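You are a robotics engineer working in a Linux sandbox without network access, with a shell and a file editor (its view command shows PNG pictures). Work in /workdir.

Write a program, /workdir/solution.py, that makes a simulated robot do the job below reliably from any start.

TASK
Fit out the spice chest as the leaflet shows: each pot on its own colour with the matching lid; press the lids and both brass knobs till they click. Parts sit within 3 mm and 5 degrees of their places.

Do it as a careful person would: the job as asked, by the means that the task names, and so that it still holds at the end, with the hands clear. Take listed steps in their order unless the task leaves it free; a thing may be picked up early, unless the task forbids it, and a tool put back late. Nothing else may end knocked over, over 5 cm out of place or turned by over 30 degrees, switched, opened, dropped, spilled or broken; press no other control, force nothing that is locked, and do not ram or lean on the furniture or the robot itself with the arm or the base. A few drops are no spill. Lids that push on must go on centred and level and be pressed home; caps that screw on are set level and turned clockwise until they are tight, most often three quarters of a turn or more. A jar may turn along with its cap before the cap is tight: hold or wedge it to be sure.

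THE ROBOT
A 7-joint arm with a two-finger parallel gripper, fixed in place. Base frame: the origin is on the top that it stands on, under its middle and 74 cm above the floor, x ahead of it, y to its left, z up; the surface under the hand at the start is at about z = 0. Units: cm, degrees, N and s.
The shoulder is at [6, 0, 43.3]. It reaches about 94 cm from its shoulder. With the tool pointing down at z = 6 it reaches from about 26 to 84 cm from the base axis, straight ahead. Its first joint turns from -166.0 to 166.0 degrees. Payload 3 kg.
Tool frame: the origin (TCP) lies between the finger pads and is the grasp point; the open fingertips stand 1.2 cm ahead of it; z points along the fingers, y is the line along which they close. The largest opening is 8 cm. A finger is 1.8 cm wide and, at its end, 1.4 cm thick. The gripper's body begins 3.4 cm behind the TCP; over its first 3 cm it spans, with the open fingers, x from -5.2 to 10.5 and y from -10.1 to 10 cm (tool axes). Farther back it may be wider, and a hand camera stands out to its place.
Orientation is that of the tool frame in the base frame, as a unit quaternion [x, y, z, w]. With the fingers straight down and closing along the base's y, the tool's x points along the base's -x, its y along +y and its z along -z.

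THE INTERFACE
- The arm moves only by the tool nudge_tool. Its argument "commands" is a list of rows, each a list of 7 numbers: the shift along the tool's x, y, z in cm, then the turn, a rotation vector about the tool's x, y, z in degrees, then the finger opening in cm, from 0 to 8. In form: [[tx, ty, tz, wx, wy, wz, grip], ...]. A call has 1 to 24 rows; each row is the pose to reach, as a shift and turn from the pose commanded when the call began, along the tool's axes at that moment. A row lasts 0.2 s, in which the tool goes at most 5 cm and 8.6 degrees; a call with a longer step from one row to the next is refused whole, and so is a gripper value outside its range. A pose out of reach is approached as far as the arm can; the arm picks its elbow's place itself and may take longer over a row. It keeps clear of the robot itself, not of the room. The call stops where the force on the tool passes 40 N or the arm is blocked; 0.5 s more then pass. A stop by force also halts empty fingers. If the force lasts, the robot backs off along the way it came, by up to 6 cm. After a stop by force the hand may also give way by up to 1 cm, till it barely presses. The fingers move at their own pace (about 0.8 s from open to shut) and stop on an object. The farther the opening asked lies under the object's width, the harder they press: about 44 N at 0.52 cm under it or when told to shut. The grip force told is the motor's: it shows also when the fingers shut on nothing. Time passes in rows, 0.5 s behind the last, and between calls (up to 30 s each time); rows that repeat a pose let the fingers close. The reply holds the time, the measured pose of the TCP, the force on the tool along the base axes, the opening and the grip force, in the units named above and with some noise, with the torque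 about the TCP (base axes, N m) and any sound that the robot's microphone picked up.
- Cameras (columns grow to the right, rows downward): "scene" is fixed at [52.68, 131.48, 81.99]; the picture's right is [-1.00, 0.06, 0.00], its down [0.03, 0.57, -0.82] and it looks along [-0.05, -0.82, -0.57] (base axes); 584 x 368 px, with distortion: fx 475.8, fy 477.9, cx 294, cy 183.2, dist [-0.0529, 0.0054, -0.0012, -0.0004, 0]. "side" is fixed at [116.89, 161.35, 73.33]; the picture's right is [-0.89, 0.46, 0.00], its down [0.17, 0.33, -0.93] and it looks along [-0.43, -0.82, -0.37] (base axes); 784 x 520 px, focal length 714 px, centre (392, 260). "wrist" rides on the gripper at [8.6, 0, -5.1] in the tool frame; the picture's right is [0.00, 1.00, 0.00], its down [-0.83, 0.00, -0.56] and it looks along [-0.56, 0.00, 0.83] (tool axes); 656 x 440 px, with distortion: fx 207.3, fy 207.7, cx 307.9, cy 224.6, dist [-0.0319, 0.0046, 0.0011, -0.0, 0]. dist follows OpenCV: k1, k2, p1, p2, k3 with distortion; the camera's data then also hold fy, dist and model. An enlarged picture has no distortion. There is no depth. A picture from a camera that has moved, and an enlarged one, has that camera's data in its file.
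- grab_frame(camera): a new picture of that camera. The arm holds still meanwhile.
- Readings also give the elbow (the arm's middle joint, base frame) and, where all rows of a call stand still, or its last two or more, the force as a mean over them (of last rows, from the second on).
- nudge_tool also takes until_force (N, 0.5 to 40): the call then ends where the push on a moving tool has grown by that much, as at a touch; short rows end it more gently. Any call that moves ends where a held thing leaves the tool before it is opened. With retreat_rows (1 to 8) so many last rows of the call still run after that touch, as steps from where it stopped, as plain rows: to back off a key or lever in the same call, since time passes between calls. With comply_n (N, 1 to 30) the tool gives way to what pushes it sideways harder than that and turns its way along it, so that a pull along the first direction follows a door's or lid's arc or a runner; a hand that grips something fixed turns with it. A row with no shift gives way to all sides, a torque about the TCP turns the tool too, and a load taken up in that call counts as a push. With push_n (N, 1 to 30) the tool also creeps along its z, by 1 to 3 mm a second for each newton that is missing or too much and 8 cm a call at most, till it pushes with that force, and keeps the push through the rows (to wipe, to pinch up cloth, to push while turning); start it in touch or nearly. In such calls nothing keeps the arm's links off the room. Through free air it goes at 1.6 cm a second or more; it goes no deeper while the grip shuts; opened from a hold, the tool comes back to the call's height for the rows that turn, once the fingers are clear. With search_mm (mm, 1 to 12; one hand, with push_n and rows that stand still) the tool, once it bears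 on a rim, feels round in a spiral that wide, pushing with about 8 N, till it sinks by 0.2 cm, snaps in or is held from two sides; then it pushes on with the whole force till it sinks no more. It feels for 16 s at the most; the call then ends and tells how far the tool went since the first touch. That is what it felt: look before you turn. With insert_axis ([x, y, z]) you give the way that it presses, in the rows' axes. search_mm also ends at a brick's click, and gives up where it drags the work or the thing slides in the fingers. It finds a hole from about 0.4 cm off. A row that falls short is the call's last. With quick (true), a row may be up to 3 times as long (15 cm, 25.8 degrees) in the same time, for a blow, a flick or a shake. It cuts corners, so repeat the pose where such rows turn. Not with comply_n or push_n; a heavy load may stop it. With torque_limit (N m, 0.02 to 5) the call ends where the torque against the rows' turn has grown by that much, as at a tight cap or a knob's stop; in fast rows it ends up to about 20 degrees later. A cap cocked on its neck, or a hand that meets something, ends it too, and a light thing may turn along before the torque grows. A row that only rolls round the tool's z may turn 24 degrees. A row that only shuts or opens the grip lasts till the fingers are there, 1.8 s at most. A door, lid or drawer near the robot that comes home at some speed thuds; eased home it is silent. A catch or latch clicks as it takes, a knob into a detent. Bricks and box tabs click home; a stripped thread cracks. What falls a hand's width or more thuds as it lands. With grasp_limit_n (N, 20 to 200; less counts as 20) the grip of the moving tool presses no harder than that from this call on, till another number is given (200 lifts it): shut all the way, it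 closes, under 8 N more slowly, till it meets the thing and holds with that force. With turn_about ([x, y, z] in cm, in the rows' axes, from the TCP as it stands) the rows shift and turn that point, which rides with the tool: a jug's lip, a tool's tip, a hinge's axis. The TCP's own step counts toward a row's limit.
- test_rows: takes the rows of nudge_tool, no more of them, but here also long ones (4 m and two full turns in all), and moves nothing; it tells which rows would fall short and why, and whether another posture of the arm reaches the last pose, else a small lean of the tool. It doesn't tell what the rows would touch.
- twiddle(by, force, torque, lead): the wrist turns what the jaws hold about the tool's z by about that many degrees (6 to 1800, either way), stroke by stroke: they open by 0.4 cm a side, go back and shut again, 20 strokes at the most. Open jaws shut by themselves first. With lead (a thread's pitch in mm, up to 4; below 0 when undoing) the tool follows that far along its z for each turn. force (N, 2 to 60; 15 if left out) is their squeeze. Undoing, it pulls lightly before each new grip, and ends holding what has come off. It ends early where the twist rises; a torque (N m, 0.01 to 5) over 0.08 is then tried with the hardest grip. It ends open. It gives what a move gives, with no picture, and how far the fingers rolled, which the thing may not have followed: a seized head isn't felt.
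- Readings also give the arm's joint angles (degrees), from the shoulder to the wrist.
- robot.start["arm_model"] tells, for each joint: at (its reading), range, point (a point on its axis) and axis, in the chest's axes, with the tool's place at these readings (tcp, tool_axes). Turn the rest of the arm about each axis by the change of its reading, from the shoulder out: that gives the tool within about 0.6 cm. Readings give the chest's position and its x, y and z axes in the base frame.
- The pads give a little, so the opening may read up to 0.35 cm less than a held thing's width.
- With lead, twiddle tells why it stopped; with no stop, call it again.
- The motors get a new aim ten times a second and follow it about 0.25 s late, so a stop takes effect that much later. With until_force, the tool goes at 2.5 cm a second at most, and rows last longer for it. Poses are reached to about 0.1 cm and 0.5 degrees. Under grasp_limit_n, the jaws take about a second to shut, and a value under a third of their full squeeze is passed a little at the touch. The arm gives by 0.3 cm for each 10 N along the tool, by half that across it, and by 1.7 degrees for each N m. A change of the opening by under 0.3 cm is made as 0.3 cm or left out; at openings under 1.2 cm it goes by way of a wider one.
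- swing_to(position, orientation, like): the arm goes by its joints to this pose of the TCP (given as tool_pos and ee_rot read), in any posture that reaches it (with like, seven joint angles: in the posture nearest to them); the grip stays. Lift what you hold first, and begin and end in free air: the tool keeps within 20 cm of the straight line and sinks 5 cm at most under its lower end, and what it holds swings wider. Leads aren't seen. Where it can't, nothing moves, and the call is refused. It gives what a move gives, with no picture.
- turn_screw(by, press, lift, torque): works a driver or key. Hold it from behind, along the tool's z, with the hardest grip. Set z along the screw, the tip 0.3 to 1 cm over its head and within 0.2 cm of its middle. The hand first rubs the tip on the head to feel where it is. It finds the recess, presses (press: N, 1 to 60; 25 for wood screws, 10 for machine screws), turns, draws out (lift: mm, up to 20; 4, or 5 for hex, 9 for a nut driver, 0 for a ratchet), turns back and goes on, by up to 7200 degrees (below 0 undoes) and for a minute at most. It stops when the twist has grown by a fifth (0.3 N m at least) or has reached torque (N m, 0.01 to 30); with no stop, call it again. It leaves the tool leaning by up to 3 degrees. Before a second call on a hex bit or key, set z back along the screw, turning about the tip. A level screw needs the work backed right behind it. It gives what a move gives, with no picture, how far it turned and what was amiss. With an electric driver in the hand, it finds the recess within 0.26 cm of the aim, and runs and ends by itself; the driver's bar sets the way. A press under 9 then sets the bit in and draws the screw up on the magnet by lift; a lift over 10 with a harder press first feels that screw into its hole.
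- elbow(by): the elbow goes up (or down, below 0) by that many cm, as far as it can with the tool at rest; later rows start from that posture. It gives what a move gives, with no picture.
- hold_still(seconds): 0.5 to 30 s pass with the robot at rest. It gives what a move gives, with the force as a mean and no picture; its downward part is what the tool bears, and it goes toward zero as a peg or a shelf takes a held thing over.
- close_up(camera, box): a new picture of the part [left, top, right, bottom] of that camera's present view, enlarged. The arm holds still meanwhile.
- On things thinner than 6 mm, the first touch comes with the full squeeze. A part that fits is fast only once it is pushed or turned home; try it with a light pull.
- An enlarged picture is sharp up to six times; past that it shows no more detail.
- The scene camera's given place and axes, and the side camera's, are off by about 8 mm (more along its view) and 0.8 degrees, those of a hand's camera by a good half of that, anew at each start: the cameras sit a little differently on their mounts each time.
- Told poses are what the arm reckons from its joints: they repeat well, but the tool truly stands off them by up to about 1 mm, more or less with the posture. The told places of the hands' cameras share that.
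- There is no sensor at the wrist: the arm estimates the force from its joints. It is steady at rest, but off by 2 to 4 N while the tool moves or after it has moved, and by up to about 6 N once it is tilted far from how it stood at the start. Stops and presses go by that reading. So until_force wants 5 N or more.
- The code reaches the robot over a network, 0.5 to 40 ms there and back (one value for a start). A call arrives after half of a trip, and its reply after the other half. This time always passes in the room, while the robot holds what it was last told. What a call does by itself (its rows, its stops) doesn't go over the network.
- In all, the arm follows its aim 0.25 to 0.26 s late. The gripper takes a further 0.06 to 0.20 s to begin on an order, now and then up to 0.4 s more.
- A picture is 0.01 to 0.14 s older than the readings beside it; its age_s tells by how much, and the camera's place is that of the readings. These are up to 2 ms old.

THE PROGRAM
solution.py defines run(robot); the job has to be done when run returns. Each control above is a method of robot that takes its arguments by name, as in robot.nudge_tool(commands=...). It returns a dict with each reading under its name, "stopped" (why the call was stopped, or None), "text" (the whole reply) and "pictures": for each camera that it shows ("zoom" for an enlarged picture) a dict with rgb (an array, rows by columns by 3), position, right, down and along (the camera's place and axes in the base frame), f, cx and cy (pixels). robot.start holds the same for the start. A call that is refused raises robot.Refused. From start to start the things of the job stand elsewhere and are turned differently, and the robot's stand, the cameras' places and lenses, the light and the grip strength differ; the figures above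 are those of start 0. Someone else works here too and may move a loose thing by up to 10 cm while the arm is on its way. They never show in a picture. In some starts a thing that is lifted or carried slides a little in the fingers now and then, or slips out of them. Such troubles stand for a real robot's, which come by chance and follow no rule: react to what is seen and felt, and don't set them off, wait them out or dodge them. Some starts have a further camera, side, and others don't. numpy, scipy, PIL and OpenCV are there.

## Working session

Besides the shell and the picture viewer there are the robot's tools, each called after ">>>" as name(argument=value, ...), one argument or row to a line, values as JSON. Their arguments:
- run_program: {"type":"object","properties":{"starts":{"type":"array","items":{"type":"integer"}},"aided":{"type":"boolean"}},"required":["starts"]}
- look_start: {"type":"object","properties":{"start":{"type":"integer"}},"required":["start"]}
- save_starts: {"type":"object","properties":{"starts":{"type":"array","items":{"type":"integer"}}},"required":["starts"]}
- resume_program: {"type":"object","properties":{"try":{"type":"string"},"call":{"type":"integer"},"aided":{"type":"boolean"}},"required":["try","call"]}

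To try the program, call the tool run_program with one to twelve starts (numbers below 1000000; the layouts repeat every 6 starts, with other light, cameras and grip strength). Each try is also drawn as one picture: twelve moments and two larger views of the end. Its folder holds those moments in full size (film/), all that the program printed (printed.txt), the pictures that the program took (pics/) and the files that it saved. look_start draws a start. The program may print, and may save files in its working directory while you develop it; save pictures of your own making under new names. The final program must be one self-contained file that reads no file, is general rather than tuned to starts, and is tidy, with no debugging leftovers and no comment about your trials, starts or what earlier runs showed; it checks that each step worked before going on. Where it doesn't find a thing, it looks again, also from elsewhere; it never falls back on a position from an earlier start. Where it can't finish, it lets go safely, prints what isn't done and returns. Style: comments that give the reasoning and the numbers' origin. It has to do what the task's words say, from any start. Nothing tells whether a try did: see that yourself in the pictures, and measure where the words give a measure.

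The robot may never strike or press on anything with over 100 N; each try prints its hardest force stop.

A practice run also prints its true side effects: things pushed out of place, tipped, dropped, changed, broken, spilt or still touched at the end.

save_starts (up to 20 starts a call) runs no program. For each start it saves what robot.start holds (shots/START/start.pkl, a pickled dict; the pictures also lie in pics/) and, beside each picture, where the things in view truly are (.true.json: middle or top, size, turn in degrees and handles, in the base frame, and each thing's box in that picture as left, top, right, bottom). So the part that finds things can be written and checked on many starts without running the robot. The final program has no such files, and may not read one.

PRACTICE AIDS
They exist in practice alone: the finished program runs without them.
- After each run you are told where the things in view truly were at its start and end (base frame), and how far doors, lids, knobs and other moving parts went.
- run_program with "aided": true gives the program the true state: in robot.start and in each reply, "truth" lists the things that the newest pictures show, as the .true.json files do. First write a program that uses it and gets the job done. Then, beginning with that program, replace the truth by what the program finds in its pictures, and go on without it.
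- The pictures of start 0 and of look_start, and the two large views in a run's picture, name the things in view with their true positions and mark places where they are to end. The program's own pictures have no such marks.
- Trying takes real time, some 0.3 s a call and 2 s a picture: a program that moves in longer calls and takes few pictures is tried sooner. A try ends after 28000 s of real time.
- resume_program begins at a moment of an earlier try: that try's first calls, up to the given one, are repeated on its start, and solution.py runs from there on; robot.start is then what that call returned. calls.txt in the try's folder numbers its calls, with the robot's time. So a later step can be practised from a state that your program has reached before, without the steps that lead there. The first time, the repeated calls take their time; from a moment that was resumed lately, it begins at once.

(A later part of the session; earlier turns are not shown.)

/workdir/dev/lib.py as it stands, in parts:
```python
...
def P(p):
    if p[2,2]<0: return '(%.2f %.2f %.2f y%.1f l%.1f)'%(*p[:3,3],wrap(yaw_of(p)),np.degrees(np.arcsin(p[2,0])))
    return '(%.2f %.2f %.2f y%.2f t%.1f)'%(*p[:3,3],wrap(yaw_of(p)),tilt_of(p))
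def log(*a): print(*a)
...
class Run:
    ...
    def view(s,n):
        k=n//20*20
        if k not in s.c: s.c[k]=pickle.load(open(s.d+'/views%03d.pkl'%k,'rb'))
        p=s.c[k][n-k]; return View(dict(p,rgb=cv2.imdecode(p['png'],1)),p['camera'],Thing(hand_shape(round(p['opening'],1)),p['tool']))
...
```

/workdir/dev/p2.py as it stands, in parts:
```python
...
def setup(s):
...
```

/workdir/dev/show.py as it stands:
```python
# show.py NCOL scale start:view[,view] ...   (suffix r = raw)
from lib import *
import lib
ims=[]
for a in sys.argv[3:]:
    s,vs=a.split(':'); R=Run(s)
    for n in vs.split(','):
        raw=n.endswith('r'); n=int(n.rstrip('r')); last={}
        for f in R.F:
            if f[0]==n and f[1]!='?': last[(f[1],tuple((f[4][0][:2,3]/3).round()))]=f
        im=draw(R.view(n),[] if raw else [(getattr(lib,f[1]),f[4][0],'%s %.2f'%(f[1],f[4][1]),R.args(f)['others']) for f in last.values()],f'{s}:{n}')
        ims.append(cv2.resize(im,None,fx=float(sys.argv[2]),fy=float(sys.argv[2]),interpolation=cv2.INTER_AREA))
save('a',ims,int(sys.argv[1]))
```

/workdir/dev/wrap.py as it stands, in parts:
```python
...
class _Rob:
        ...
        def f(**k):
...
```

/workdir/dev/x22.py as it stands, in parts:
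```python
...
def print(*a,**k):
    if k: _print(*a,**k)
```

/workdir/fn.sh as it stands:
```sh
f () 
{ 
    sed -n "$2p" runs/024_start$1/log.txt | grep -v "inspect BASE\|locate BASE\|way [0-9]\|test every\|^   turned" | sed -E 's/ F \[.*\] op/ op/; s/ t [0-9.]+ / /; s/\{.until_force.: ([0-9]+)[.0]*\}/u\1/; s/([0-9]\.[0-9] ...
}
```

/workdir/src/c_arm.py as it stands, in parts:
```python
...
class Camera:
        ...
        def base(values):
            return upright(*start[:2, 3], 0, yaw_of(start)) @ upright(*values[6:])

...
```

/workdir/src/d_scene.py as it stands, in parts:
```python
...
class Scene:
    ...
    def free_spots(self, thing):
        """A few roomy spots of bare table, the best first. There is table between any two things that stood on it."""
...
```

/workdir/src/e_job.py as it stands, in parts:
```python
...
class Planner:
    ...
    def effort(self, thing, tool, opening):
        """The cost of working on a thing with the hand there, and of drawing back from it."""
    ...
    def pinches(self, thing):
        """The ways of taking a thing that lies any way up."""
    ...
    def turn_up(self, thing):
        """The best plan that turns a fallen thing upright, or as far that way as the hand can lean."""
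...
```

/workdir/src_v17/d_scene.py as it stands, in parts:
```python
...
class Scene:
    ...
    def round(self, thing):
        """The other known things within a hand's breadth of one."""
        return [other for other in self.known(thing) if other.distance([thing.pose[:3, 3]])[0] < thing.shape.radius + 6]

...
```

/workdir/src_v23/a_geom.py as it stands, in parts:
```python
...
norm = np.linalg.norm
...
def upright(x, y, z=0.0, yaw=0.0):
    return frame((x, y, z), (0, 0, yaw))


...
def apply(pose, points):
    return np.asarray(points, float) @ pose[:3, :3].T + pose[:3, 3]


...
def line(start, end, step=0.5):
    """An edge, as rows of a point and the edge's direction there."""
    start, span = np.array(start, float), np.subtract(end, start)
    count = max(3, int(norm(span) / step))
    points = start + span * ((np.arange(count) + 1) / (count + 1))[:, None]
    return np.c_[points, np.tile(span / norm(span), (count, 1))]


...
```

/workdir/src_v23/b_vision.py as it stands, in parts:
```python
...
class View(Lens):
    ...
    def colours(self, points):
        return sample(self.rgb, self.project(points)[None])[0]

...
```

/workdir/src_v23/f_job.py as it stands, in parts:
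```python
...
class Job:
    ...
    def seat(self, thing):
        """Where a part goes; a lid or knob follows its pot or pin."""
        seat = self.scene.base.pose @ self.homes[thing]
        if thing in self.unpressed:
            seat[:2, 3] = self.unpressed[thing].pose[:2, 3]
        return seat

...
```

```bash
cd /workdir && . ./fn.sh; f 3 196,232 160| head -24; echo; f 1 154,232 150 | head -50
```

```text
 #178 nudge 1 (24.2 31.7 1.6 y-120.3 l-30.1) op 3.0 26.9 
 #179 nudge 5 (25.9 34.7 7.7 y-120.3 l-30.1) op 3.0 27.0 
 #180 swing 0 (28.4 42.2 17.0 y60.2 l60.1) op 3.0 27.1 [ 61 49 0 88 1 103 1] 
 #181 nudge 24 u9 (28.3 42.1 12.2 y60.4 l60.1) op 3.0 27.0 
 #182 nudge 9 u9 (28.3 42.1 10.4 y60.4 l60.1) op 3.0 27.2 
 #183 nudge 11 u9 (28.4 42.2 10.0 y60.3 l60.2) op 3.0 26.8 
 #184 nudge 1 (28.4 42.2 10.0 y60.2 l60.1) op 4.4 0.0 
 #185 nudge 3 (31.3 47.4 13.3 y60.3 l60.0) op 4.4 0.1 
 same v96 free (26.1 41.6 9.8 y-29.9 l-89.3) 0.9 rest (26.0 41.6 9.8 y-28.8 l-90.0) 0.85
PLAN long divider (26.0 41.6 9.8 y-28.8 l-90.0) 5.6 (27.6 40.9 0.0 y-120.0 t0.0) (27.7 41.1 2.5 y-120.0 l-30.0) (28.3 40.3 10.0 y-28.8 l60.0)
 #187 nudge 1 (31.3 47.4 13.2 y59.9 l60.1) op 1.7 0.1 
 #188 swing 0 (31.3 47.4 22.0 y59.9 l60.0) op 1.7 0.1 [ 60 56 2 68 0 116 2] 
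 #189 swing 0 (33.6 37.4 22.0 y-29.1 l59.9) op 1.7 0.1 [ 34 24 2 126 53 75 28] 
 #190 swing 0 (33.6 37.4 13.5 y-28.9 l60.0) op 1.7 0.2 [ 33 37 3 122 55 69 21] 
 same v98 free (26.0 41.6 9.8 y-29.3 t90.0) 0.8 rest (26.0 41.6 9.8 y-28.3 l-90.0) 0.65
PLAN long divider (28.8 40.1 9.8 y-28.4 l90.0) 5.3 (27.6 40.9 0.0 y60.0 t0.0) (27.7 41.1 2.5 y-120.0 l-30.0) (26.6 41.3 10.0 y151.6 l60.0)
 #193 nudge 1 (33.6 37.4 13.5 y-28.9 l59.9) op 1.7 0.0 
 #194 swing 0 (33.5 37.4 28.0 y-28.9 l59.8) op 1.7 0.1 [ 35 17 0 128 52 79 32] 
 #195 swing 0 (21.2 44.2 27.9 y151.9 l60.1) op 1.7 0.1 [ 88 18 2 126 -52 81 -32] 
 #196 swing 0 (21.2 44.1 13.5 y151.9 l60.2) op 1.7 0.1 [ 88 38 0 120 -55 72 -21] 
 same v100 free (28.5 40.3 10.3 y-28.3 l88.2) 0.7 rest (28.9 40.1 9.8 y-28.3 t90.0) 0.53
PLAN long divider (26.1 41.6 9.8 y-28.6 l-90.0) 5.6 (27.6 40.9 0.0 y-120.0 t0.0) (27.7 41.1 2.5 y-120.0 l-30.0) (28.4 40.3 10.0 y-28.6 l60.0)
 #199 nudge 1 (21.2 44.1 13.5 y151.8 l60.1) op 1.7 0.1 
 #200 swing 0 (21.2 44.2 28.0 y152.0 l59.8) op 1.7 0.1 [ 87 18 3 126 -52 81 -32] 

TROUBLE first short divider the arm was stopped on its way (23.2 -33.2 10.5 y3.1 l-4.6) 0.0
 #144 nudge 8 (23.2 -33.1 17.5 y3.1 l-4.6) op 0.0 21.5 
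 #145 nudge 5 (23.2 -33.1 31.0 y3.0 l-4.6) op 0.0 21.3 
 #146 swing 0 (40.4 -20.5 30.9 y-30.8 l29.0) op 0.0 21.5 [-43 2 12 133 0 74 0] 
 #149 swing 0 (21.2 -34.7 31.0 y-66.1 l29.9) op 0.0 21.5 [-59 -1 -7 136 0 74 0] 
 same v89 free (21.1 -38.4 1.0 y134.0 l-8.1) 0.7 rest (21.0 -38.4 0.7 y-176.2 l0.0) 0.55
FALLEN (21.1 -38.4 1.0 y134.0 l-8.1) s0.5 v0.41
 same v94 free (29.0 -21.6 4.7 y-83.5 l1.0) 0.7 rest (30.0 -20.6 0.2 y82.1 t90.0) 0.00
FALLEN (29.0 -21.6 4.7 y-83.5 l1.0) s0.3 v0.76
 same v96 free (41.3 -37.4 4.4 y-104.0 l-1.8) 0.6 rest (43.5 -38.2 0.2 y82.1 t90.0) 0.00
FALLEN (41.3 -37.4 4.4 y-104.0 l-1.8) s0.3 v0.76
 #160 swing 0 (15.5 -40.1 30.9 y-76.8 l28.2) op 0.0 21.1 [-78 3 1 131 0 74 0] 
 same v98 free (21.0 -38.3 1.3 y95.1 l-13.7) 0.7 rest (21.3 -38.3 0.7 y-172.9 l0.0) 0.77
FALLEN (21.3 -38.3 0.7 y-172.9 l0.0) s0.7 v0.75
PLAN first short divider (21.3 -38.3 0.7 y-172.9 l0.0) 90.1 (6.4 -36.3 0.2 y120.0 t90.0) (2.1 -31.9 0.9 y-60.0 l6.0) (27.2 -36.5 1.4 y-177.7 l6.0)
 #164 nudge 1 (15.5 -40.1 30.9 y-76.7 l28.1) op 4.4 0.0 
 #165 swing 0 (26.5 -36.5 8.3 y-178.1 l6.0) op 4.4 0.0 [-66 30 9 146 36 1 85] 
 fit v100 review SHORT (20.9 -37.3 0.5 y5.4 t0.0) s0.3 v0.8 d [ 0.0 -0. 0. 0. 0. 3.04]
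 fit v101 locate SHORT (20.8 -37.5 0.5 y2.4 t0.0) s0.8 v0.8 d [ 0. -0.2 0. -0. 0. -0.04]
 same v102 free (21.5 -38.4 0.8 y-174.9 l0.2) 0.5 rest (21.5 -38.4 0.7 y55.2 t90.0) 0.51
 #170 nudge 16 u12 (27.4 -36.5 1.4 y-177.5 l6.0) op 4.4 0.0 
 same v103 free (21.3 -38.3 0.7 y-172.4 l0.2) 0.5 rest (21.4 -38.4 0.7 y-125.5 l0.0) 0.54
 #172 nudge 1 (27.4 -36.5 1.4 y-177.5 l5.8) op 1.2 29.7 
 #173 nudge 5 (26.7 -36.5 8.4 y-177.4 l6.1) op 1.2 29.8 
 #174 swing 0 (2.1 -31.9 8.4 y-60.0 l6.1) op 1.2 29.4 [-92 24 -9 160 -27 1 -13] 
 #175 nudge 24 u9 (2.1 -31.9 3.6 y-60.1 l6.2) op 1.1 29.7 
 #176 nudge 9 u9 (2.1 -31.9 1.9 y-60.1 l6.1) op 1.1 29.9 
 #177 nudge 11 u9 (2.1 -32.0 1.5 y-60.1 l5.9) op 1.1 30.0 row 11: touch as was asked; the commanded po 
 #178 nudge 1 (2.1 -32.0 1.4 y-60.2 l5.8) op 4.4 0.1 
 #179 nudge 3 (2.5 -32.5 8.5 y-60.0 l5.7) op 4.4 0.1 
 same v104 free (6.2 -36.4 0.6 y-40.9 l1.3) 0.3 rest (6.2 -36.9 0.2 y4.1 l0.0) 0.30
PLAN first short divider (3.5 -38.7 0.2 y26.6 t90.0) 43.6 (50.9 -6.3 6.6 y90.0 t90.0) (52.3 -7.9 6.7 y0.0 l60.0) (4.9 -37.9 1.6 y124.4 l-30.0)
 #181 nudge 1 (2.5 -32.5 8.4 y-60.2 l5.8) op 4.4 0.0 
 #182 swing 0 (6.8 -40.8 7.7 y124.3 l-30.0) op 4.4 0.1 [ -85 34 0 131 -21 44 -190] 
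 fit v105 review SHORT (3.5 -38.9 0.2 y32.0 t90.0) s0.2 v1.0 d [ 0.1 -0. -0.1 -0. -2.0 -0. ]
 same v106 free (2.8 -38.2 0.1 y116.0 l-0.4) 0.3 rest (3.2 -38.9 0.2 y-164.7 l0.0) 0.37
TROUBLE first short divider things aren't as they were last seen (6.8 -40.8 7.7 y124.3 l-30.0) 4.48
 #185 nudge 8 (6.9 -40.7 31.0 y124.4 l-29.8) op 4.4 0.0 
 #186 swing 0 (40.3 -20.5 30.9 y-30.8 l29.0) op 4.4 0.1 [-33 2 2 133 0 74 0] 
 #189 swing 0 (4.7 -37.9 30.9 y-92.0 l30.1) op 4.4 0.0 [-62 -1 -30 136 0 74 0] 
 fit v109 review SHORT (20.5 -37.6 0.5 y-1.0 t0.0) s0.1 v1.0 d [-0.3 -0.0 -0. -0. 0. -3.41]
 fit v110 locate SHORT (20.7 -37.3 0.5 y2.6 t0.0) s0.1 v0.9 d [-0.0 0.2 -0. -0. -0. 0.21]
 same v112 free (4.0 -37.8 0.8 y114.1 t5.3) 0.9 rest (4.2 -37.9 -0.0 y114.1 t0.0) 0.84
FALLEN (4.2 -37.9 -0.0 y114.1 t0.0) s0.8 v1.00
 #194 swing 0 (-1.0 -37.3 30.9 y-100.8 l30.2) op 4.4 0.0 [-66 0 -35 136 0 75 0] 
 same v114 free (4.3 -37.8 0.4 y114.1 t2.4) 0.9 rest (4.2 -37.9 0.0 y114.1 t0.0) 0.86
FALLEN (4.2 -37.9 0.0 y114.1 t0.0) s0.8 v1.00
 #198 swing 0 (47.0 -24.8 31.0 y-30.9 l22.1) op 4.4 0.0 [-29 10 -2 122 0 70 0] 
 fit v117 search SHORT (47.1 -49.0 0.5 y172.5 t0.0) s0.4 v0.8 d [-0.0 0.0 0. -0. 0. -0.01]
 fit v118 search SHORT (45.0 -48.7 0.5 y172.5 t0.0) s0.4 v0.8 d [-0.0 0.0 -0. 0. 0. -0.11]
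```

```bash
cd /workdir && . ./fn.sh; f 3 1776,1813 170| grep -v "nudge [0-9]* (" | head -24; echo; f 0 1862,1902 150 | grep -v "nudge [0-9]* (" | head -20
```

```text
TROUBLE second knob the arm was stopped on its way (22.0 8.0 6.9 y15.0 l46.7) 0.0
 #1284 swing 0 (48.0 21.0 30.9 y26.4 l25.6) op 0.0 20.9 [ 21 10 5 121 -1 74 1] 
 fit v605 inspect COVER (47.9 20.9 4.1 y41.2 t0.0) s0.8 v0.8 d [-0.0 -0.0 -0. 0. 0. 0.04]
 fit v605 inspect COVER (47.9 20.9 4.1 y41.2 t0.0) s0.8 v0.8 d [-0.0 -0.0 -0. 0. 0. -1.24]
 fit v605 inspect COVER (45.9 19.1 4.1 y41.2 t0.0) s0.4 v0.8 d [-0.1 0.1 -0. 0. -0. 1.27]
 fit v605 inspect COVER (39.3 13.3 4.1 y41.4 t0.0) s0.3 v1.0 d [ 0.1 0.0 0. 0. 0. -1.08]
 fit v606 locate COVER (47.9 20.9 4.1 y41.2 t0.0) s0.8 v0.8 d [ 0. 0.0 0. -0. 0. -0.04]
 #1287 swing 0 (39.7 17.2 31.0 y27.0 l29.8) op 0.0 21.1 [ 21 -1 6 136 0 74 0] 
 same v609 free (23.7 14.1 1.3 y-107.7 t89.4) 0.7 rest (23.5 14.1 0.8 y-107.9 t90.0) 0.70
FALLEN (23.5 14.1 0.8 y-107.9 t90.0) s0.7 v1.00
 same v611 free (10.2 21.9 0.6 y163.7 t76.9) 0.6 rest (10.3 21.9 0.8 y164.2 l-90.0) 0.56
FALLEN (10.3 21.9 0.8 y164.2 l-90.0) s0.3 v0.42
 same v613 free (34.2 -7.2 1.3 y-56.4 l-89.9) 0.4 rest (34.2 -7.2 1.3 y-56.9 t90.0) 0.43
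FALLEN (34.2 -7.2 1.3 y-56.9 t90.0) s0.4 v0.67
 same v615 free (23.0 12.5 0.6 y74.0 l-83.7) 0.6 rest (23.0 12.6 0.8 y71.7 t90.0) 0.63
FALLEN (23.5 14.1 0.8 y-107.7 l-90.0) s0.6 v1.00
 same v618 free (12.1 33.0 1.0 y45.5 l-84.3) 0.4 rest (12.1 33.1 0.8 y42.9 l-90.0) 0.40
FALLEN (12.1 33.1 0.8 y42.9 l-90.0) s0.4 v1.00
 same v621 free (39.4 -6.2 2.9 y43.8 l-74.1) 0.5 rest (39.5 -7.3 1.3 y43.4 l-90.0) 0.40
FALLEN (39.4 -6.2 2.9 y43.8 l-74.1) s0.4 v0.51
 same v623 free (34.6 39.1 1.1 y-1.1 t89.3) 0.5 rest (34.6 39.2 0.8 y-1.1 t90.0) 0.54
FALLEN (34.6 39.2 0.8 y-1.1 t90.0) s0.5 v1.00
 #1307 swing 0 (32.0 27.7 31.0 y46.8 l30.2) op 0.0 21.1 [ 31 0 16 136 0 74 0] 
 same v627 free (23.6 14.2 1.1 y-107.8 t89.9) 0.6 rest (23.6 14.1 0.8 y-107.9 l-90.0) 0.62

TROUBLE first knob the arm was stopped on its way (41.9 7.7 14.2 y56.4 l14.5) 0.0
 #1388 swing 0 (50.4 21.3 31.0 y25.5 l24.2) op 0.0 34.7 [ 25 13 0 117 0 74 0] 
 fit v758 inspect COVER (50.4 21.2 4.2 y42.0 t0.0) s0.8 v0.8 d [-0. -0.0 -0. 0. 0. 0. ]
 fit v758 inspect COVER (50.4 21.2 4.2 y42.0 t0.0) s0.8 v0.8 d [-0. -0.0 -0. 0. 0. -0.43]
 fit v758 inspect COVER (48.6 19.6 4.2 y42.1 t0.0) s0.4 v0.9 d [-0.1 -0.1 0. -0. -0. 2.16]
 fit v758 inspect COVER (41.6 13.6 4.2 y39.5 t0.0) s0.2 v1.0 d [-0.2 -0.0 -0. 0. 0. -0.45]
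 fit v759 locate COVER (50.4 21.2 4.2 y42.0 t0.0) s0.9 v0.8 d [ 0.0 0.0 0. -0. 0. -0.06]
 #1391 swing 0 (43.2 7.7 31.0 y11.8 l30.0) op 0.0 34.0 [ 18 0 -6 136 0 74 0] 
 same v762 free (35.6 4.4 0.3 y-118.9 t83.2) 0.6 rest (35.7 4.4 0.8 y-118.4 t90.0) 0.50
FALLEN (35.6 4.4 0.3 y-118.9 t83.2) s0.5 v1.00
 same v764 free (39.3 22.7 0.9 y-161.3 l-84.7) 0.0 rest (39.3 22.7 0.8 y-161.2 t90.0) 0.00
FALLEN (39.3 22.7 0.8 y-161.2 t90.0) s0.0 v0.00
 same v766 free (48.9 -9.3 3.8 y36.3 t88.7) 0.5 rest (49.9 -10.3 1.3 y36.3 l-90.0) 0.56
FALLEN (49.9 -10.3 1.3 y36.3 l-90.0) s0.4 v0.58
 same v768 free (35.9 3.3 1.1 y150.9 t89.7) 0.5 rest (35.8 3.3 0.8 y150.9 t90.0) 0.57
FALLEN (34.5 4.0 0.8 y-28.7 l-90.0) s0.6 v1.00
 same v770 free (39.1 -2.5 0.8 y139.6 l-82.8) 0.3 rest (39.2 -2.6 0.8 y140.3 t90.0) 0.30
FALLEN (39.1 -2.5 0.8 y139.6 l-82.8) s0.3 v0.69
 same v773 free (33.1 34.2 0.5 y-2.9 l-82.4) 0.3 rest (33.2 33.7 0.8 y-4.5 l-90.0) 0.34
FALLEN (33.2 33.7 0.8 y-4.5 l-90.0) s0.3 v1.00
```

```bash
cd /workdir && . ./fn.sh; f 0 764,1060 170| grep -v "nudge [0-9]* (\|swing\|locate POT" | head -36
```

```text
TROUBLE red pot the arm was stopped on its way (75.0 24.5 11.8 y57.4 l-24.6) 0.0
 same v335 free (62.1 20.9 5.8 y132.1 t84.4) 0.5 rest (61.6 20.9 2.4 y132.1 t90.0) 0.34
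FALLEN (62.1 20.9 5.8 y132.1 t84.4) s0.4 v0.78
 same v337 free (60.6 21.5 6.7 y-48.0 l-82.6) 0.4 rest (59.6 21.1 2.4 y-48.2 l-90.0) 0.38
FALLEN (60.6 21.5 6.7 y-48.0 l-82.6) s0.4 v0.74
 same v339 free (82.3 30.2 2.5 y38.0 t89.7) 0.7 rest (82.4 30.2 2.4 y38.0 t90.0) 0.75
FALLEN (82.4 30.2 2.4 y38.0 t90.0) s0.7 v1.00
 same v341 free (82.3 30.2 2.5 y38.1 t89.6) 0.7 rest (82.4 30.2 2.4 y38.0 t90.0) 0.71
FALLEN (82.4 30.2 2.4 y38.0 t90.0) s0.7 v1.00
PLAN red pot (82.4 30.2 2.4 y38.0 t90.0) 42.8 (38.6 37.7 2.4 y30.0 t90.0) (39.0 37.9 2.6 y30.0 l-24.0) (82.7 30.4 2.6 y38.0 l-24.0)
 same v344 free (82.3 30.2 2.4 y38.0 t89.9) 0.8 rest (82.4 30.2 2.4 y38.0 l-90.0) 0.77
 #590 nudge 16 u12 (82.6 30.5 2.6 y37.9 l-23.8) op 6.0 0.1 
 same v345 free (82.4 30.2 2.4 y38.2 t90.0) 0.8 rest (82.4 30.2 2.4 y38.2 l-90.0) 0.85
 #597 nudge 24 u9 (39.0 38.0 4.9 y30.0 l-24.0) op 4.6 43.7 
 #598 nudge 9 u9 (39.0 37.9 3.1 y30.0 l-24.0) op 4.6 43.5 
 #599 nudge 11 u9 (39.0 38.0 2.6 y30.0 l-24.0) op 4.6 43.8 
 same v346 free (38.4 38.0 2.3 y29.4 t89.9) 0.8 rest (38.4 38.0 2.4 y29.5 t90.0) 0.79
PLAN red pot (38.4 38.0 2.4 y29.5 t90.0) 1.9 (40.8 39.0 0.0 y-120.0 t0.0) (40.9 39.2 3.3 y60.0 l54.0) (41.3 39.6 2.6 y-150.5 l-36.0)
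 same v348 free (38.5 38.0 2.6 y30.0 l-87.7) 0.6 rest (38.4 37.8 2.4 y32.2 l-90.0) 0.59
 #611 nudge 16 u12 (41.3 39.6 2.6 y-147.9 l-36.1) op 6.0 0.0 
 same v349 free (38.6 38.1 2.5 y29.5 l-89.7) 0.8 rest (39.9 37.9 2.4 y36.3 l-90.0) 0.37
PLAN red pot (42.6 40.3 2.4 y-157.2 l-90.0) 6.1 (40.8 39.6 0.5 y-90.0 t15.0) (40.8 39.1 3.8 y90.0 l63.0) (39.6 39.0 2.6 y22.8 l-12.0)
 fit v350 review POT (42.7 40.2 2.4 y-158.2 l-90.0) s0.2 v1.0 d [ 0. 0.1 -0.0 0.9 -0. 0. ]
 same v351 free (43.0 40.6 2.4 y-150.5 l-89.8) 0.7 rest (43.1 40.6 2.4 y-150.4 l-90.0) 0.64
 same v352 free (38.5 38.0 2.4 y29.4 t89.7) 0.7 rest (38.6 38.0 2.4 y29.4 t90.0) 0.73
PLAN red pot (38.6 38.0 2.4 y29.4 t90.0) 1.9 (40.8 39.0 0.0 y-120.0 t0.0) (40.9 39.2 3.3 y60.0 l54.0) (41.5 39.7 2.6 y-150.5 l-36.0)
 same v354 free (38.6 38.1 2.6 y29.6 l-89.3) 0.9 rest (38.4 37.8 2.4 y32.1 t90.0) 0.59
 #628 nudge 16 u12 (41.3 39.7 2.6 y-147.7 l-35.9) op 6.0 0.0 
 same v355 free (38.6 38.1 2.4 y29.5 l-89.9) 0.8 rest (39.2 38.0 2.4 y32.2 l-90.0) 0.42
PLAN red pot (43.4 40.9 2.4 y-153.1 l-90.0) 3.7 (40.8 39.0 0.0 y-90.0 t0.0) (40.8 39.3 4.6 y90.0 l66.0) (39.3 38.8 2.6 y26.9 l-24.0)
 same v357 free (43.0 40.6 2.4 y-150.5 l-89.7) 0.7 rest (43.0 40.5 2.4 y-150.6 l-90.0) 0.76
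TROUBLE red pot the fingers can't get round it (36.7 37.5 9.0 y26.8 l-23.8) 6.08
PLAN red pot (38.5 38.0 2.4 y29.4 t90.0) 2.4 (40.8 39.0 0.0 y-90.0 t0.0) (40.8 39.3 3.3 y90.0 l60.0) (41.4 39.6 2.6 y-150.6 l-30.0)
 same v363 free (38.6 38.0 2.6 y29.5 l-89.3) 0.9 rest (38.5 37.8 2.4 y32.0 t90.0) 0.54
 #649 nudge 16 u12 (41.3 39.6 2.6 y-148.1 l-30.1) op 6.0 0.0 
 same v364 free (38.7 37.9 2.3 y31.9 t88.3) 0.8 rest (37.7 37.2 2.4 y32.3 t90.0) 0.46
```

```bash
cd /workdir/dev && cat > p4.py <<'E'
from lib import *
from p2 import setup
job,S=setup(3)
for t in [*S.pots.values(),*S.lids.values(),*S.dividers]: t.pose=None
S.cover.pose=S.base.pose@upright(0,0,4.2)
R=Run('024_start3'); th=S.knobs[1]; th.pose=[f for f in R.F if f[0]==627 and f[5]=='fit_fallen'][1][4][0]; print(P(th.pose),th.middle)
pl=job.planner; T=list(pl.pinches(th)); print(len(T))
p=pl.turn_up(th); print(p.cost,p.seat is not None and (P(th.pose@p.grasp),P(p.seat),P(p.seat@p.grasp)))
E
python3 p4.py; python3 show.py 3 0.6 024_start3:609,627 024_start0:768 024_start3:61,96,98
```

```text
(23.60 14.17 0.85 y-107.9 l-90.0) [23.33 13.33  0.85]
40
inf False
```

View /workdir/pics/a.png

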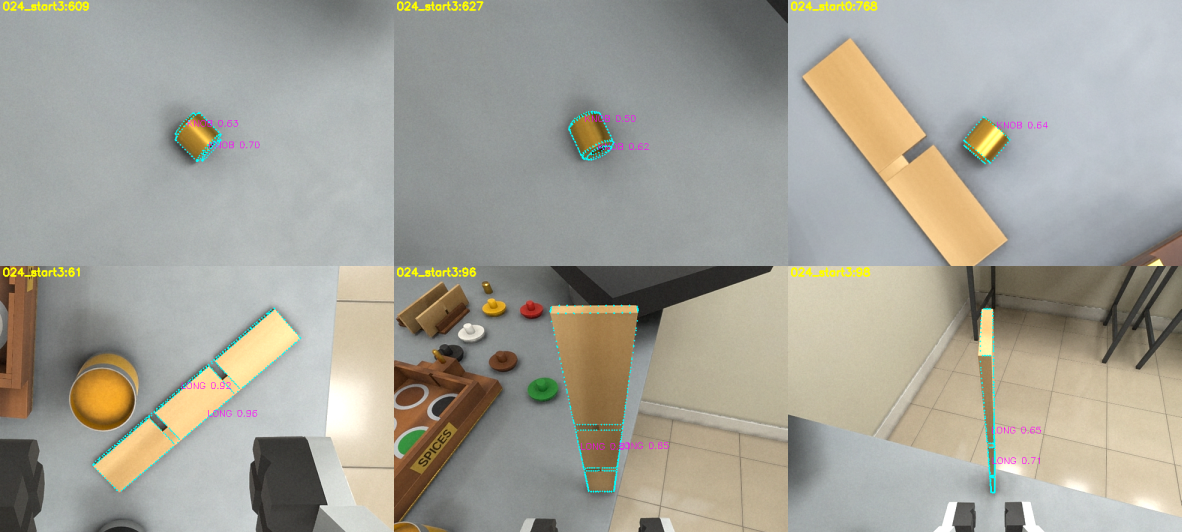

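```bash
cd /workdir && . ./fn.sh; for a in "0 499,517" "3 537,552" "2 63,113" "4 53,192" "2 1191,1358" "0 130,232"; do echo == $a; f $a 170 | grep -A1 "same v" | grep -v "^--" | paste - - | sed -E 's/free.*FALLEN//' | awk '{split($0,a," s"); print}' | head -5; done
```

```text
== 0 499,517
 same v243  (38.5 -0.1 0.5 y-112.3 t83.5) s0.5 v0.87
 same v245  (35.4 1.0 0.9 y-117.8 l-1.6) s0.8 v0.95
 same v247  (35.5 1.0 1.2 y-131.6 l0.1) s0.8 v0.90
== 3 537,552
 same v186  (38.6 -9.1 1.6 y-48.2 l-1.2) s0.8 v0.84
 same v188  (38.6 -9.2 1.5 y36.8 t86.5) s0.8 v0.81
== 2 63,113
 same v50  (56.8 16.1 0.0 y38.5 t0.0) s-0.7 v0.35
 same v52  (45.5 25.4 1.3 y39.5 t1.5) s0.3 v0.42
 same v54  (64.0 -0.6 8.7 y45.9 l-3.2) s-0.7 v0.57
 same v56  (43.4 13.2 5.3 y147.5 t87.8) s0.3 v0.48
 same v61  (51.9 16.5 -0.5 y41.3 t69.8) s0.4 v0.65
== 4 53,192
 same v41  (56.7 16.6 0.2 y-117.9 t90.0) s-0.6 v0.36
 same v43  (41.8 28.9 0.2 y-81.5 l-0.0) s-0.8 v0.92
 same v45  (63.4 2.0 6.8 y41.9 t8.1) s-0.6 v0.69
 same v49  (63.3 16.0 0.8 y-149.7 l-1.4) s-0.6 v0.36
 same v52  (51.9 17.4 0.9 y-135.0 l-0.0) s-0.1 v0.64
== 2 1191,1358
 same v539  (58.7 8.7 3.1 y-138.7 l-0.4) s0.6 v0.66
 same v541  (40.5 25.5 5.5 y-159.7 l3.3) s-1.0 v0.86
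 same v543  (59.0 9.1 3.2 y-145.8 l-2.0) s0.6 v0.62
 same v545  (43.2 22.8 7.7 y40.0 l2.2) s0.4 v0.54
 same v547  (41.0 -7.4 0.7 y-114.5 l0.0) s0.3 v0.89
== 0 130,232
 same v86 free (52.3 -4.0 3.7 y52.7 t55.6) 0.9 rest (48.7 -6.6 0.2 y109.5 t90.0) 0.44	 #129 nudge 15 u12 (52.8 -5.2 4.9 y-151.4 l-6.2) op 4.3 0.2 
 same v87 free (52.4 -4.0 3.7 y53.1 t56.1) 0.8 rest (44.7 -9.2 0.2 y103.1 t90.0) 0.10	 #131 nudge 1 (52.8 -5.2 4.9 y-151.2 l-6.5) op 0.4 43.7 
 same v88 free (38.1 28.4 9.6 y-65.0 l89.0) 0.2 rest (38.2 28.8 9.8 y-68.8 l90.0) 0.29	 #141 nudge 7 (40.7 36.6 31.0 y60.0 l66.0) op 4.3 0.1 
 same v91  (44.6 21.7 1.2 y-159.1 l-4.6) s0.3 v0.28
 same v93  (25.7 46.4 0.2 y-136.7 l0.0) s-0.5 v0.97
```

```bash
cd /workdir/dev && python3 show.py 3 0.62 024_start0:247 024_start3:188 024_start1:88 024_start2:46 024_start4:37 024_start2:537 024_start0:86 024_start0:89 024_start1:102
```

```text
(no output)
```

View /workdir/pics/a.png

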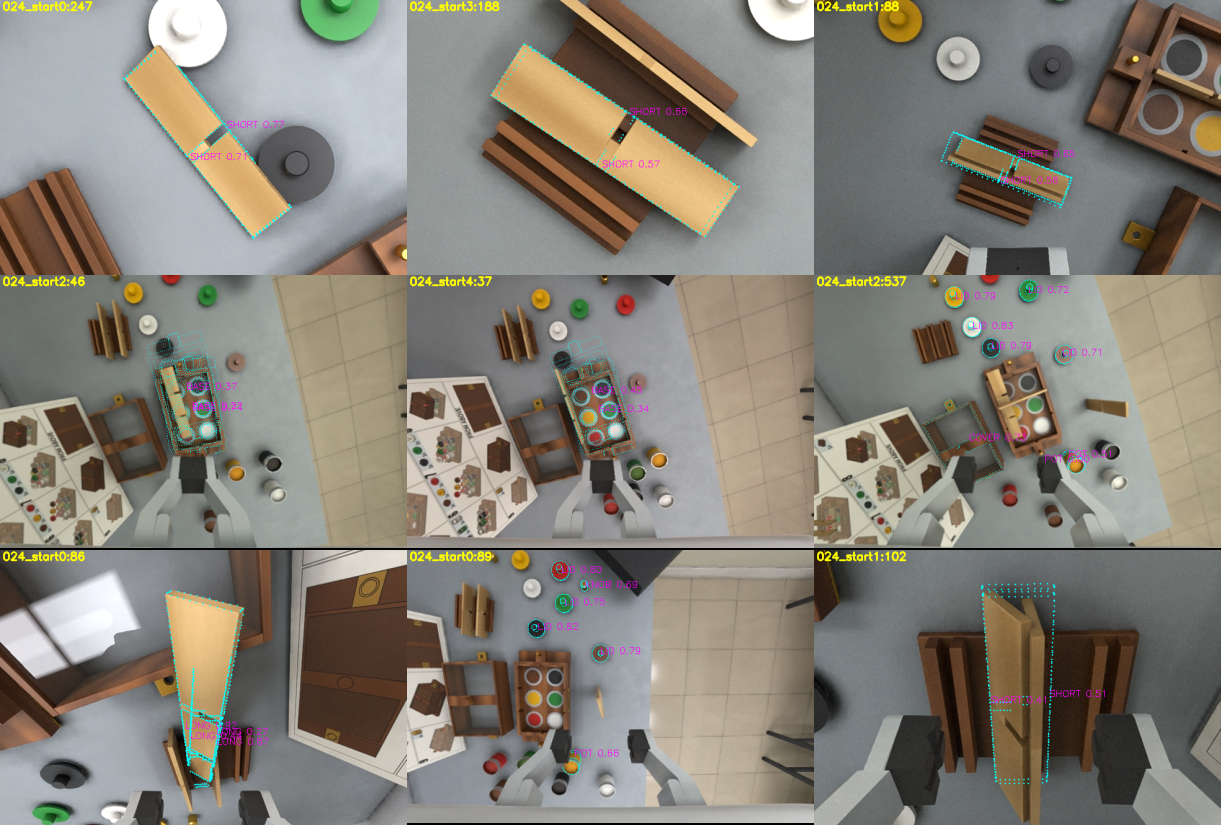

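```bash
cd /workdir/dev && cat > p5.py <<'E'
from lib import *
from p2 import setup
for s,v,i in ((0,247,2),(3,188,1)):
    job,S=setup(s); R=Run('024_start%d'%s); S.dividers[0].pose=None
    th=min(S.dividers[1:],key=lambda t:t.pose[1,3])
    if s==0: [t for t in S.dividers[1:] if t is not th][0].pose=None
    print([(P(f[4][0]),f[5]) for f in R.F if f[0]==v])
    th.pose=[f for f in R.F if f[0]==v and f[5]=='fit_fallen'][0][4][0]; print(P(th.pose),th.middle)
    pl=job.planner; T=list(pl.pinches(th)); print(len(T),sorted(round(pl.effort(th,th.pose@t.grasp,t.opening),1) for t in T)[:10],[P(p) for p in S.free_spots(th)])
    p=pl.turn_up(th); print(p.cost,p.seat is not None and (P(th.pose@p.grasp),P(p.seat),P(p.seat@p.grasp)))
E
python3 p5.py | sed 's/np.float64//g'; sed -n 515,519p ../runs/024_start0/log.txt | cut -c1-200
```

```text
[('(35.53 1.01 1.26 y-131.6 l0.1)', 'fit_fallen'), ('(35.41 1.00 0.25 y156.1 l0.0)', 'fit_fallen'), ('(37.82 -1.00 0.22 y-130.63 t71.9)', 'fit_fallen'), ('(37.89 -1.06 0.25 y21.0 l0.0)', 'fit_fallen')]
(35.53 1.01 1.26 y-131.6 l0.1) [36.67  0.01  0.75]
0 [] ['(43.55 39.00 0.00 y0.00 t0.0)', '(42.15 30.45 0.00 y0.00 t0.0)', '(46.80 2.55 0.00 y0.00 t0.0)', '(38.05 -3.65 0.00 y0.00 t0.0)']
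inf False
[('(38.60 -9.22 1.51 y36.80 t86.5)', 'fit_fallen'), ('(38.50 -9.49 0.75 y-140.5 l0.0)', 'fit_fallen'), ('(40.97 -11.36 1.71 y34.5 l1.0)', 'fit_fallen'), ('(41.05 -11.37 0.75 y66.3 l-0.0)', 'fit_fallen')]
(38.60 -9.22 1.51 y36.80 t86.5) [ 39.78 -10.29   1.6 ]
281 [inf, inf, inf, inf, inf, inf, inf, inf, inf, inf] ['(37.20 29.80 0.00 y0.00 t0.0)', '(50.80 -0.10 0.00 y0.00 t0.0)', '(42.00 35.40 0.00 y0.00 t0.0)', '(56.70 14.25 0.00 y0.00 t0.0)', '(48.05 9.45 0.00 y0.00 t0.0)']
inf False
   same v247 free (35.53 1.01 1.26 y-131.6 l0.1) 0.94 rest (35.41 1.00 0.25 y156.1 l0.0) 0.77
   turned v247 free (37.82 -1.00 0.22 y-130.63 t71.9) 0.89 rest (37.89 -1.06 0.25 y21.0 l0.0) 0.71
FALLEN (35.53 1.01 1.26 y-131.6 l0.1) s0.89 v0.90
TROUBLE second short divider there is no room for the hand (43.36 6.68 30.96 y10.0 l29.8) 0.0
  #408 swing 0  (50.40 21.24 31.00 y25.8 l24.5) F [1.5, 0.0, -0.1] M [0.11, -0.16, -0.18] op 0.0 32.3 t 645.5 [ 23  13   3 117  -1  74   0]  
```

```bash
cd /workdir/dev && cat > m1.py <<'E'
from lib import *
AX=np.array([(1,0,-1),(-.65,1,-.35)]).T
def hues(rgb): return np.log(rgb+1)@AX
ims=[]
for s,vs in (('024_start0',(246,90)),('024_start1',(88,)),('024_start2',(49,538)),('024_start4',(40,)),('024_start3',(60,185)),('024_start5',(50,))):
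    R=Run(s)
    ref=[np.median(hues(R.view(f[0]).colours(apply(f[4][0],line((-6,0,2.4),(6,0,2.4))[:,:3]))),axis=0) for f in R.F if f[1] in('LONG','SHORT') and f[5]=='search' and f[4][1]>.6 and f[0]<30 and not R.view(f[0]).dist.any()]
    print(s,np.array(ref).ravel()); ref=np.median(ref,axis=0)
    for n in vs:
        v=R.view(n); h=hues(cv2.GaussianBlur(v.rgb,(0,0),1.5))
        m=(norm((h-ref)/(.25,.05),axis=2)<1).astype(np.uint8)
        m=cv2.dilate(cv2.erode(m,np.ones((3,3))),np.ones((13,13)))
        im=v.rgb*1.3; im[m==0]=im[m==0]*.5+(0,0,60); ims.append(cv2.resize(np.clip(im,0,255).astype(np.uint8),(410,275),interpolation=cv2.INTER_AREA))
cv2.imwrite('../pics/a.png',np.vstack([np.hstack(ims[i:i+3]) for i in (0,3,6)])[...,::-1])
E
python3 m1.py
```

```text
024_start0 [ 0.66 -0.01  0.71 -0.01  0.64 -0.01]
024_start1 [0.7  0.   0.58 0.   0.79 0.01]
024_start2 [0.73 0.02 0.78 0.02 0.69 0.02]
024_start4 [ 0.73 -0.02  0.76 -0.02  0.69 -0.02]
024_start3 [ 0.74  0.01  0.78 -0.01  0.69  0.  ]
024_start5 [ 0.68  0.    0.76 -0.    0.66  0.  ]
```

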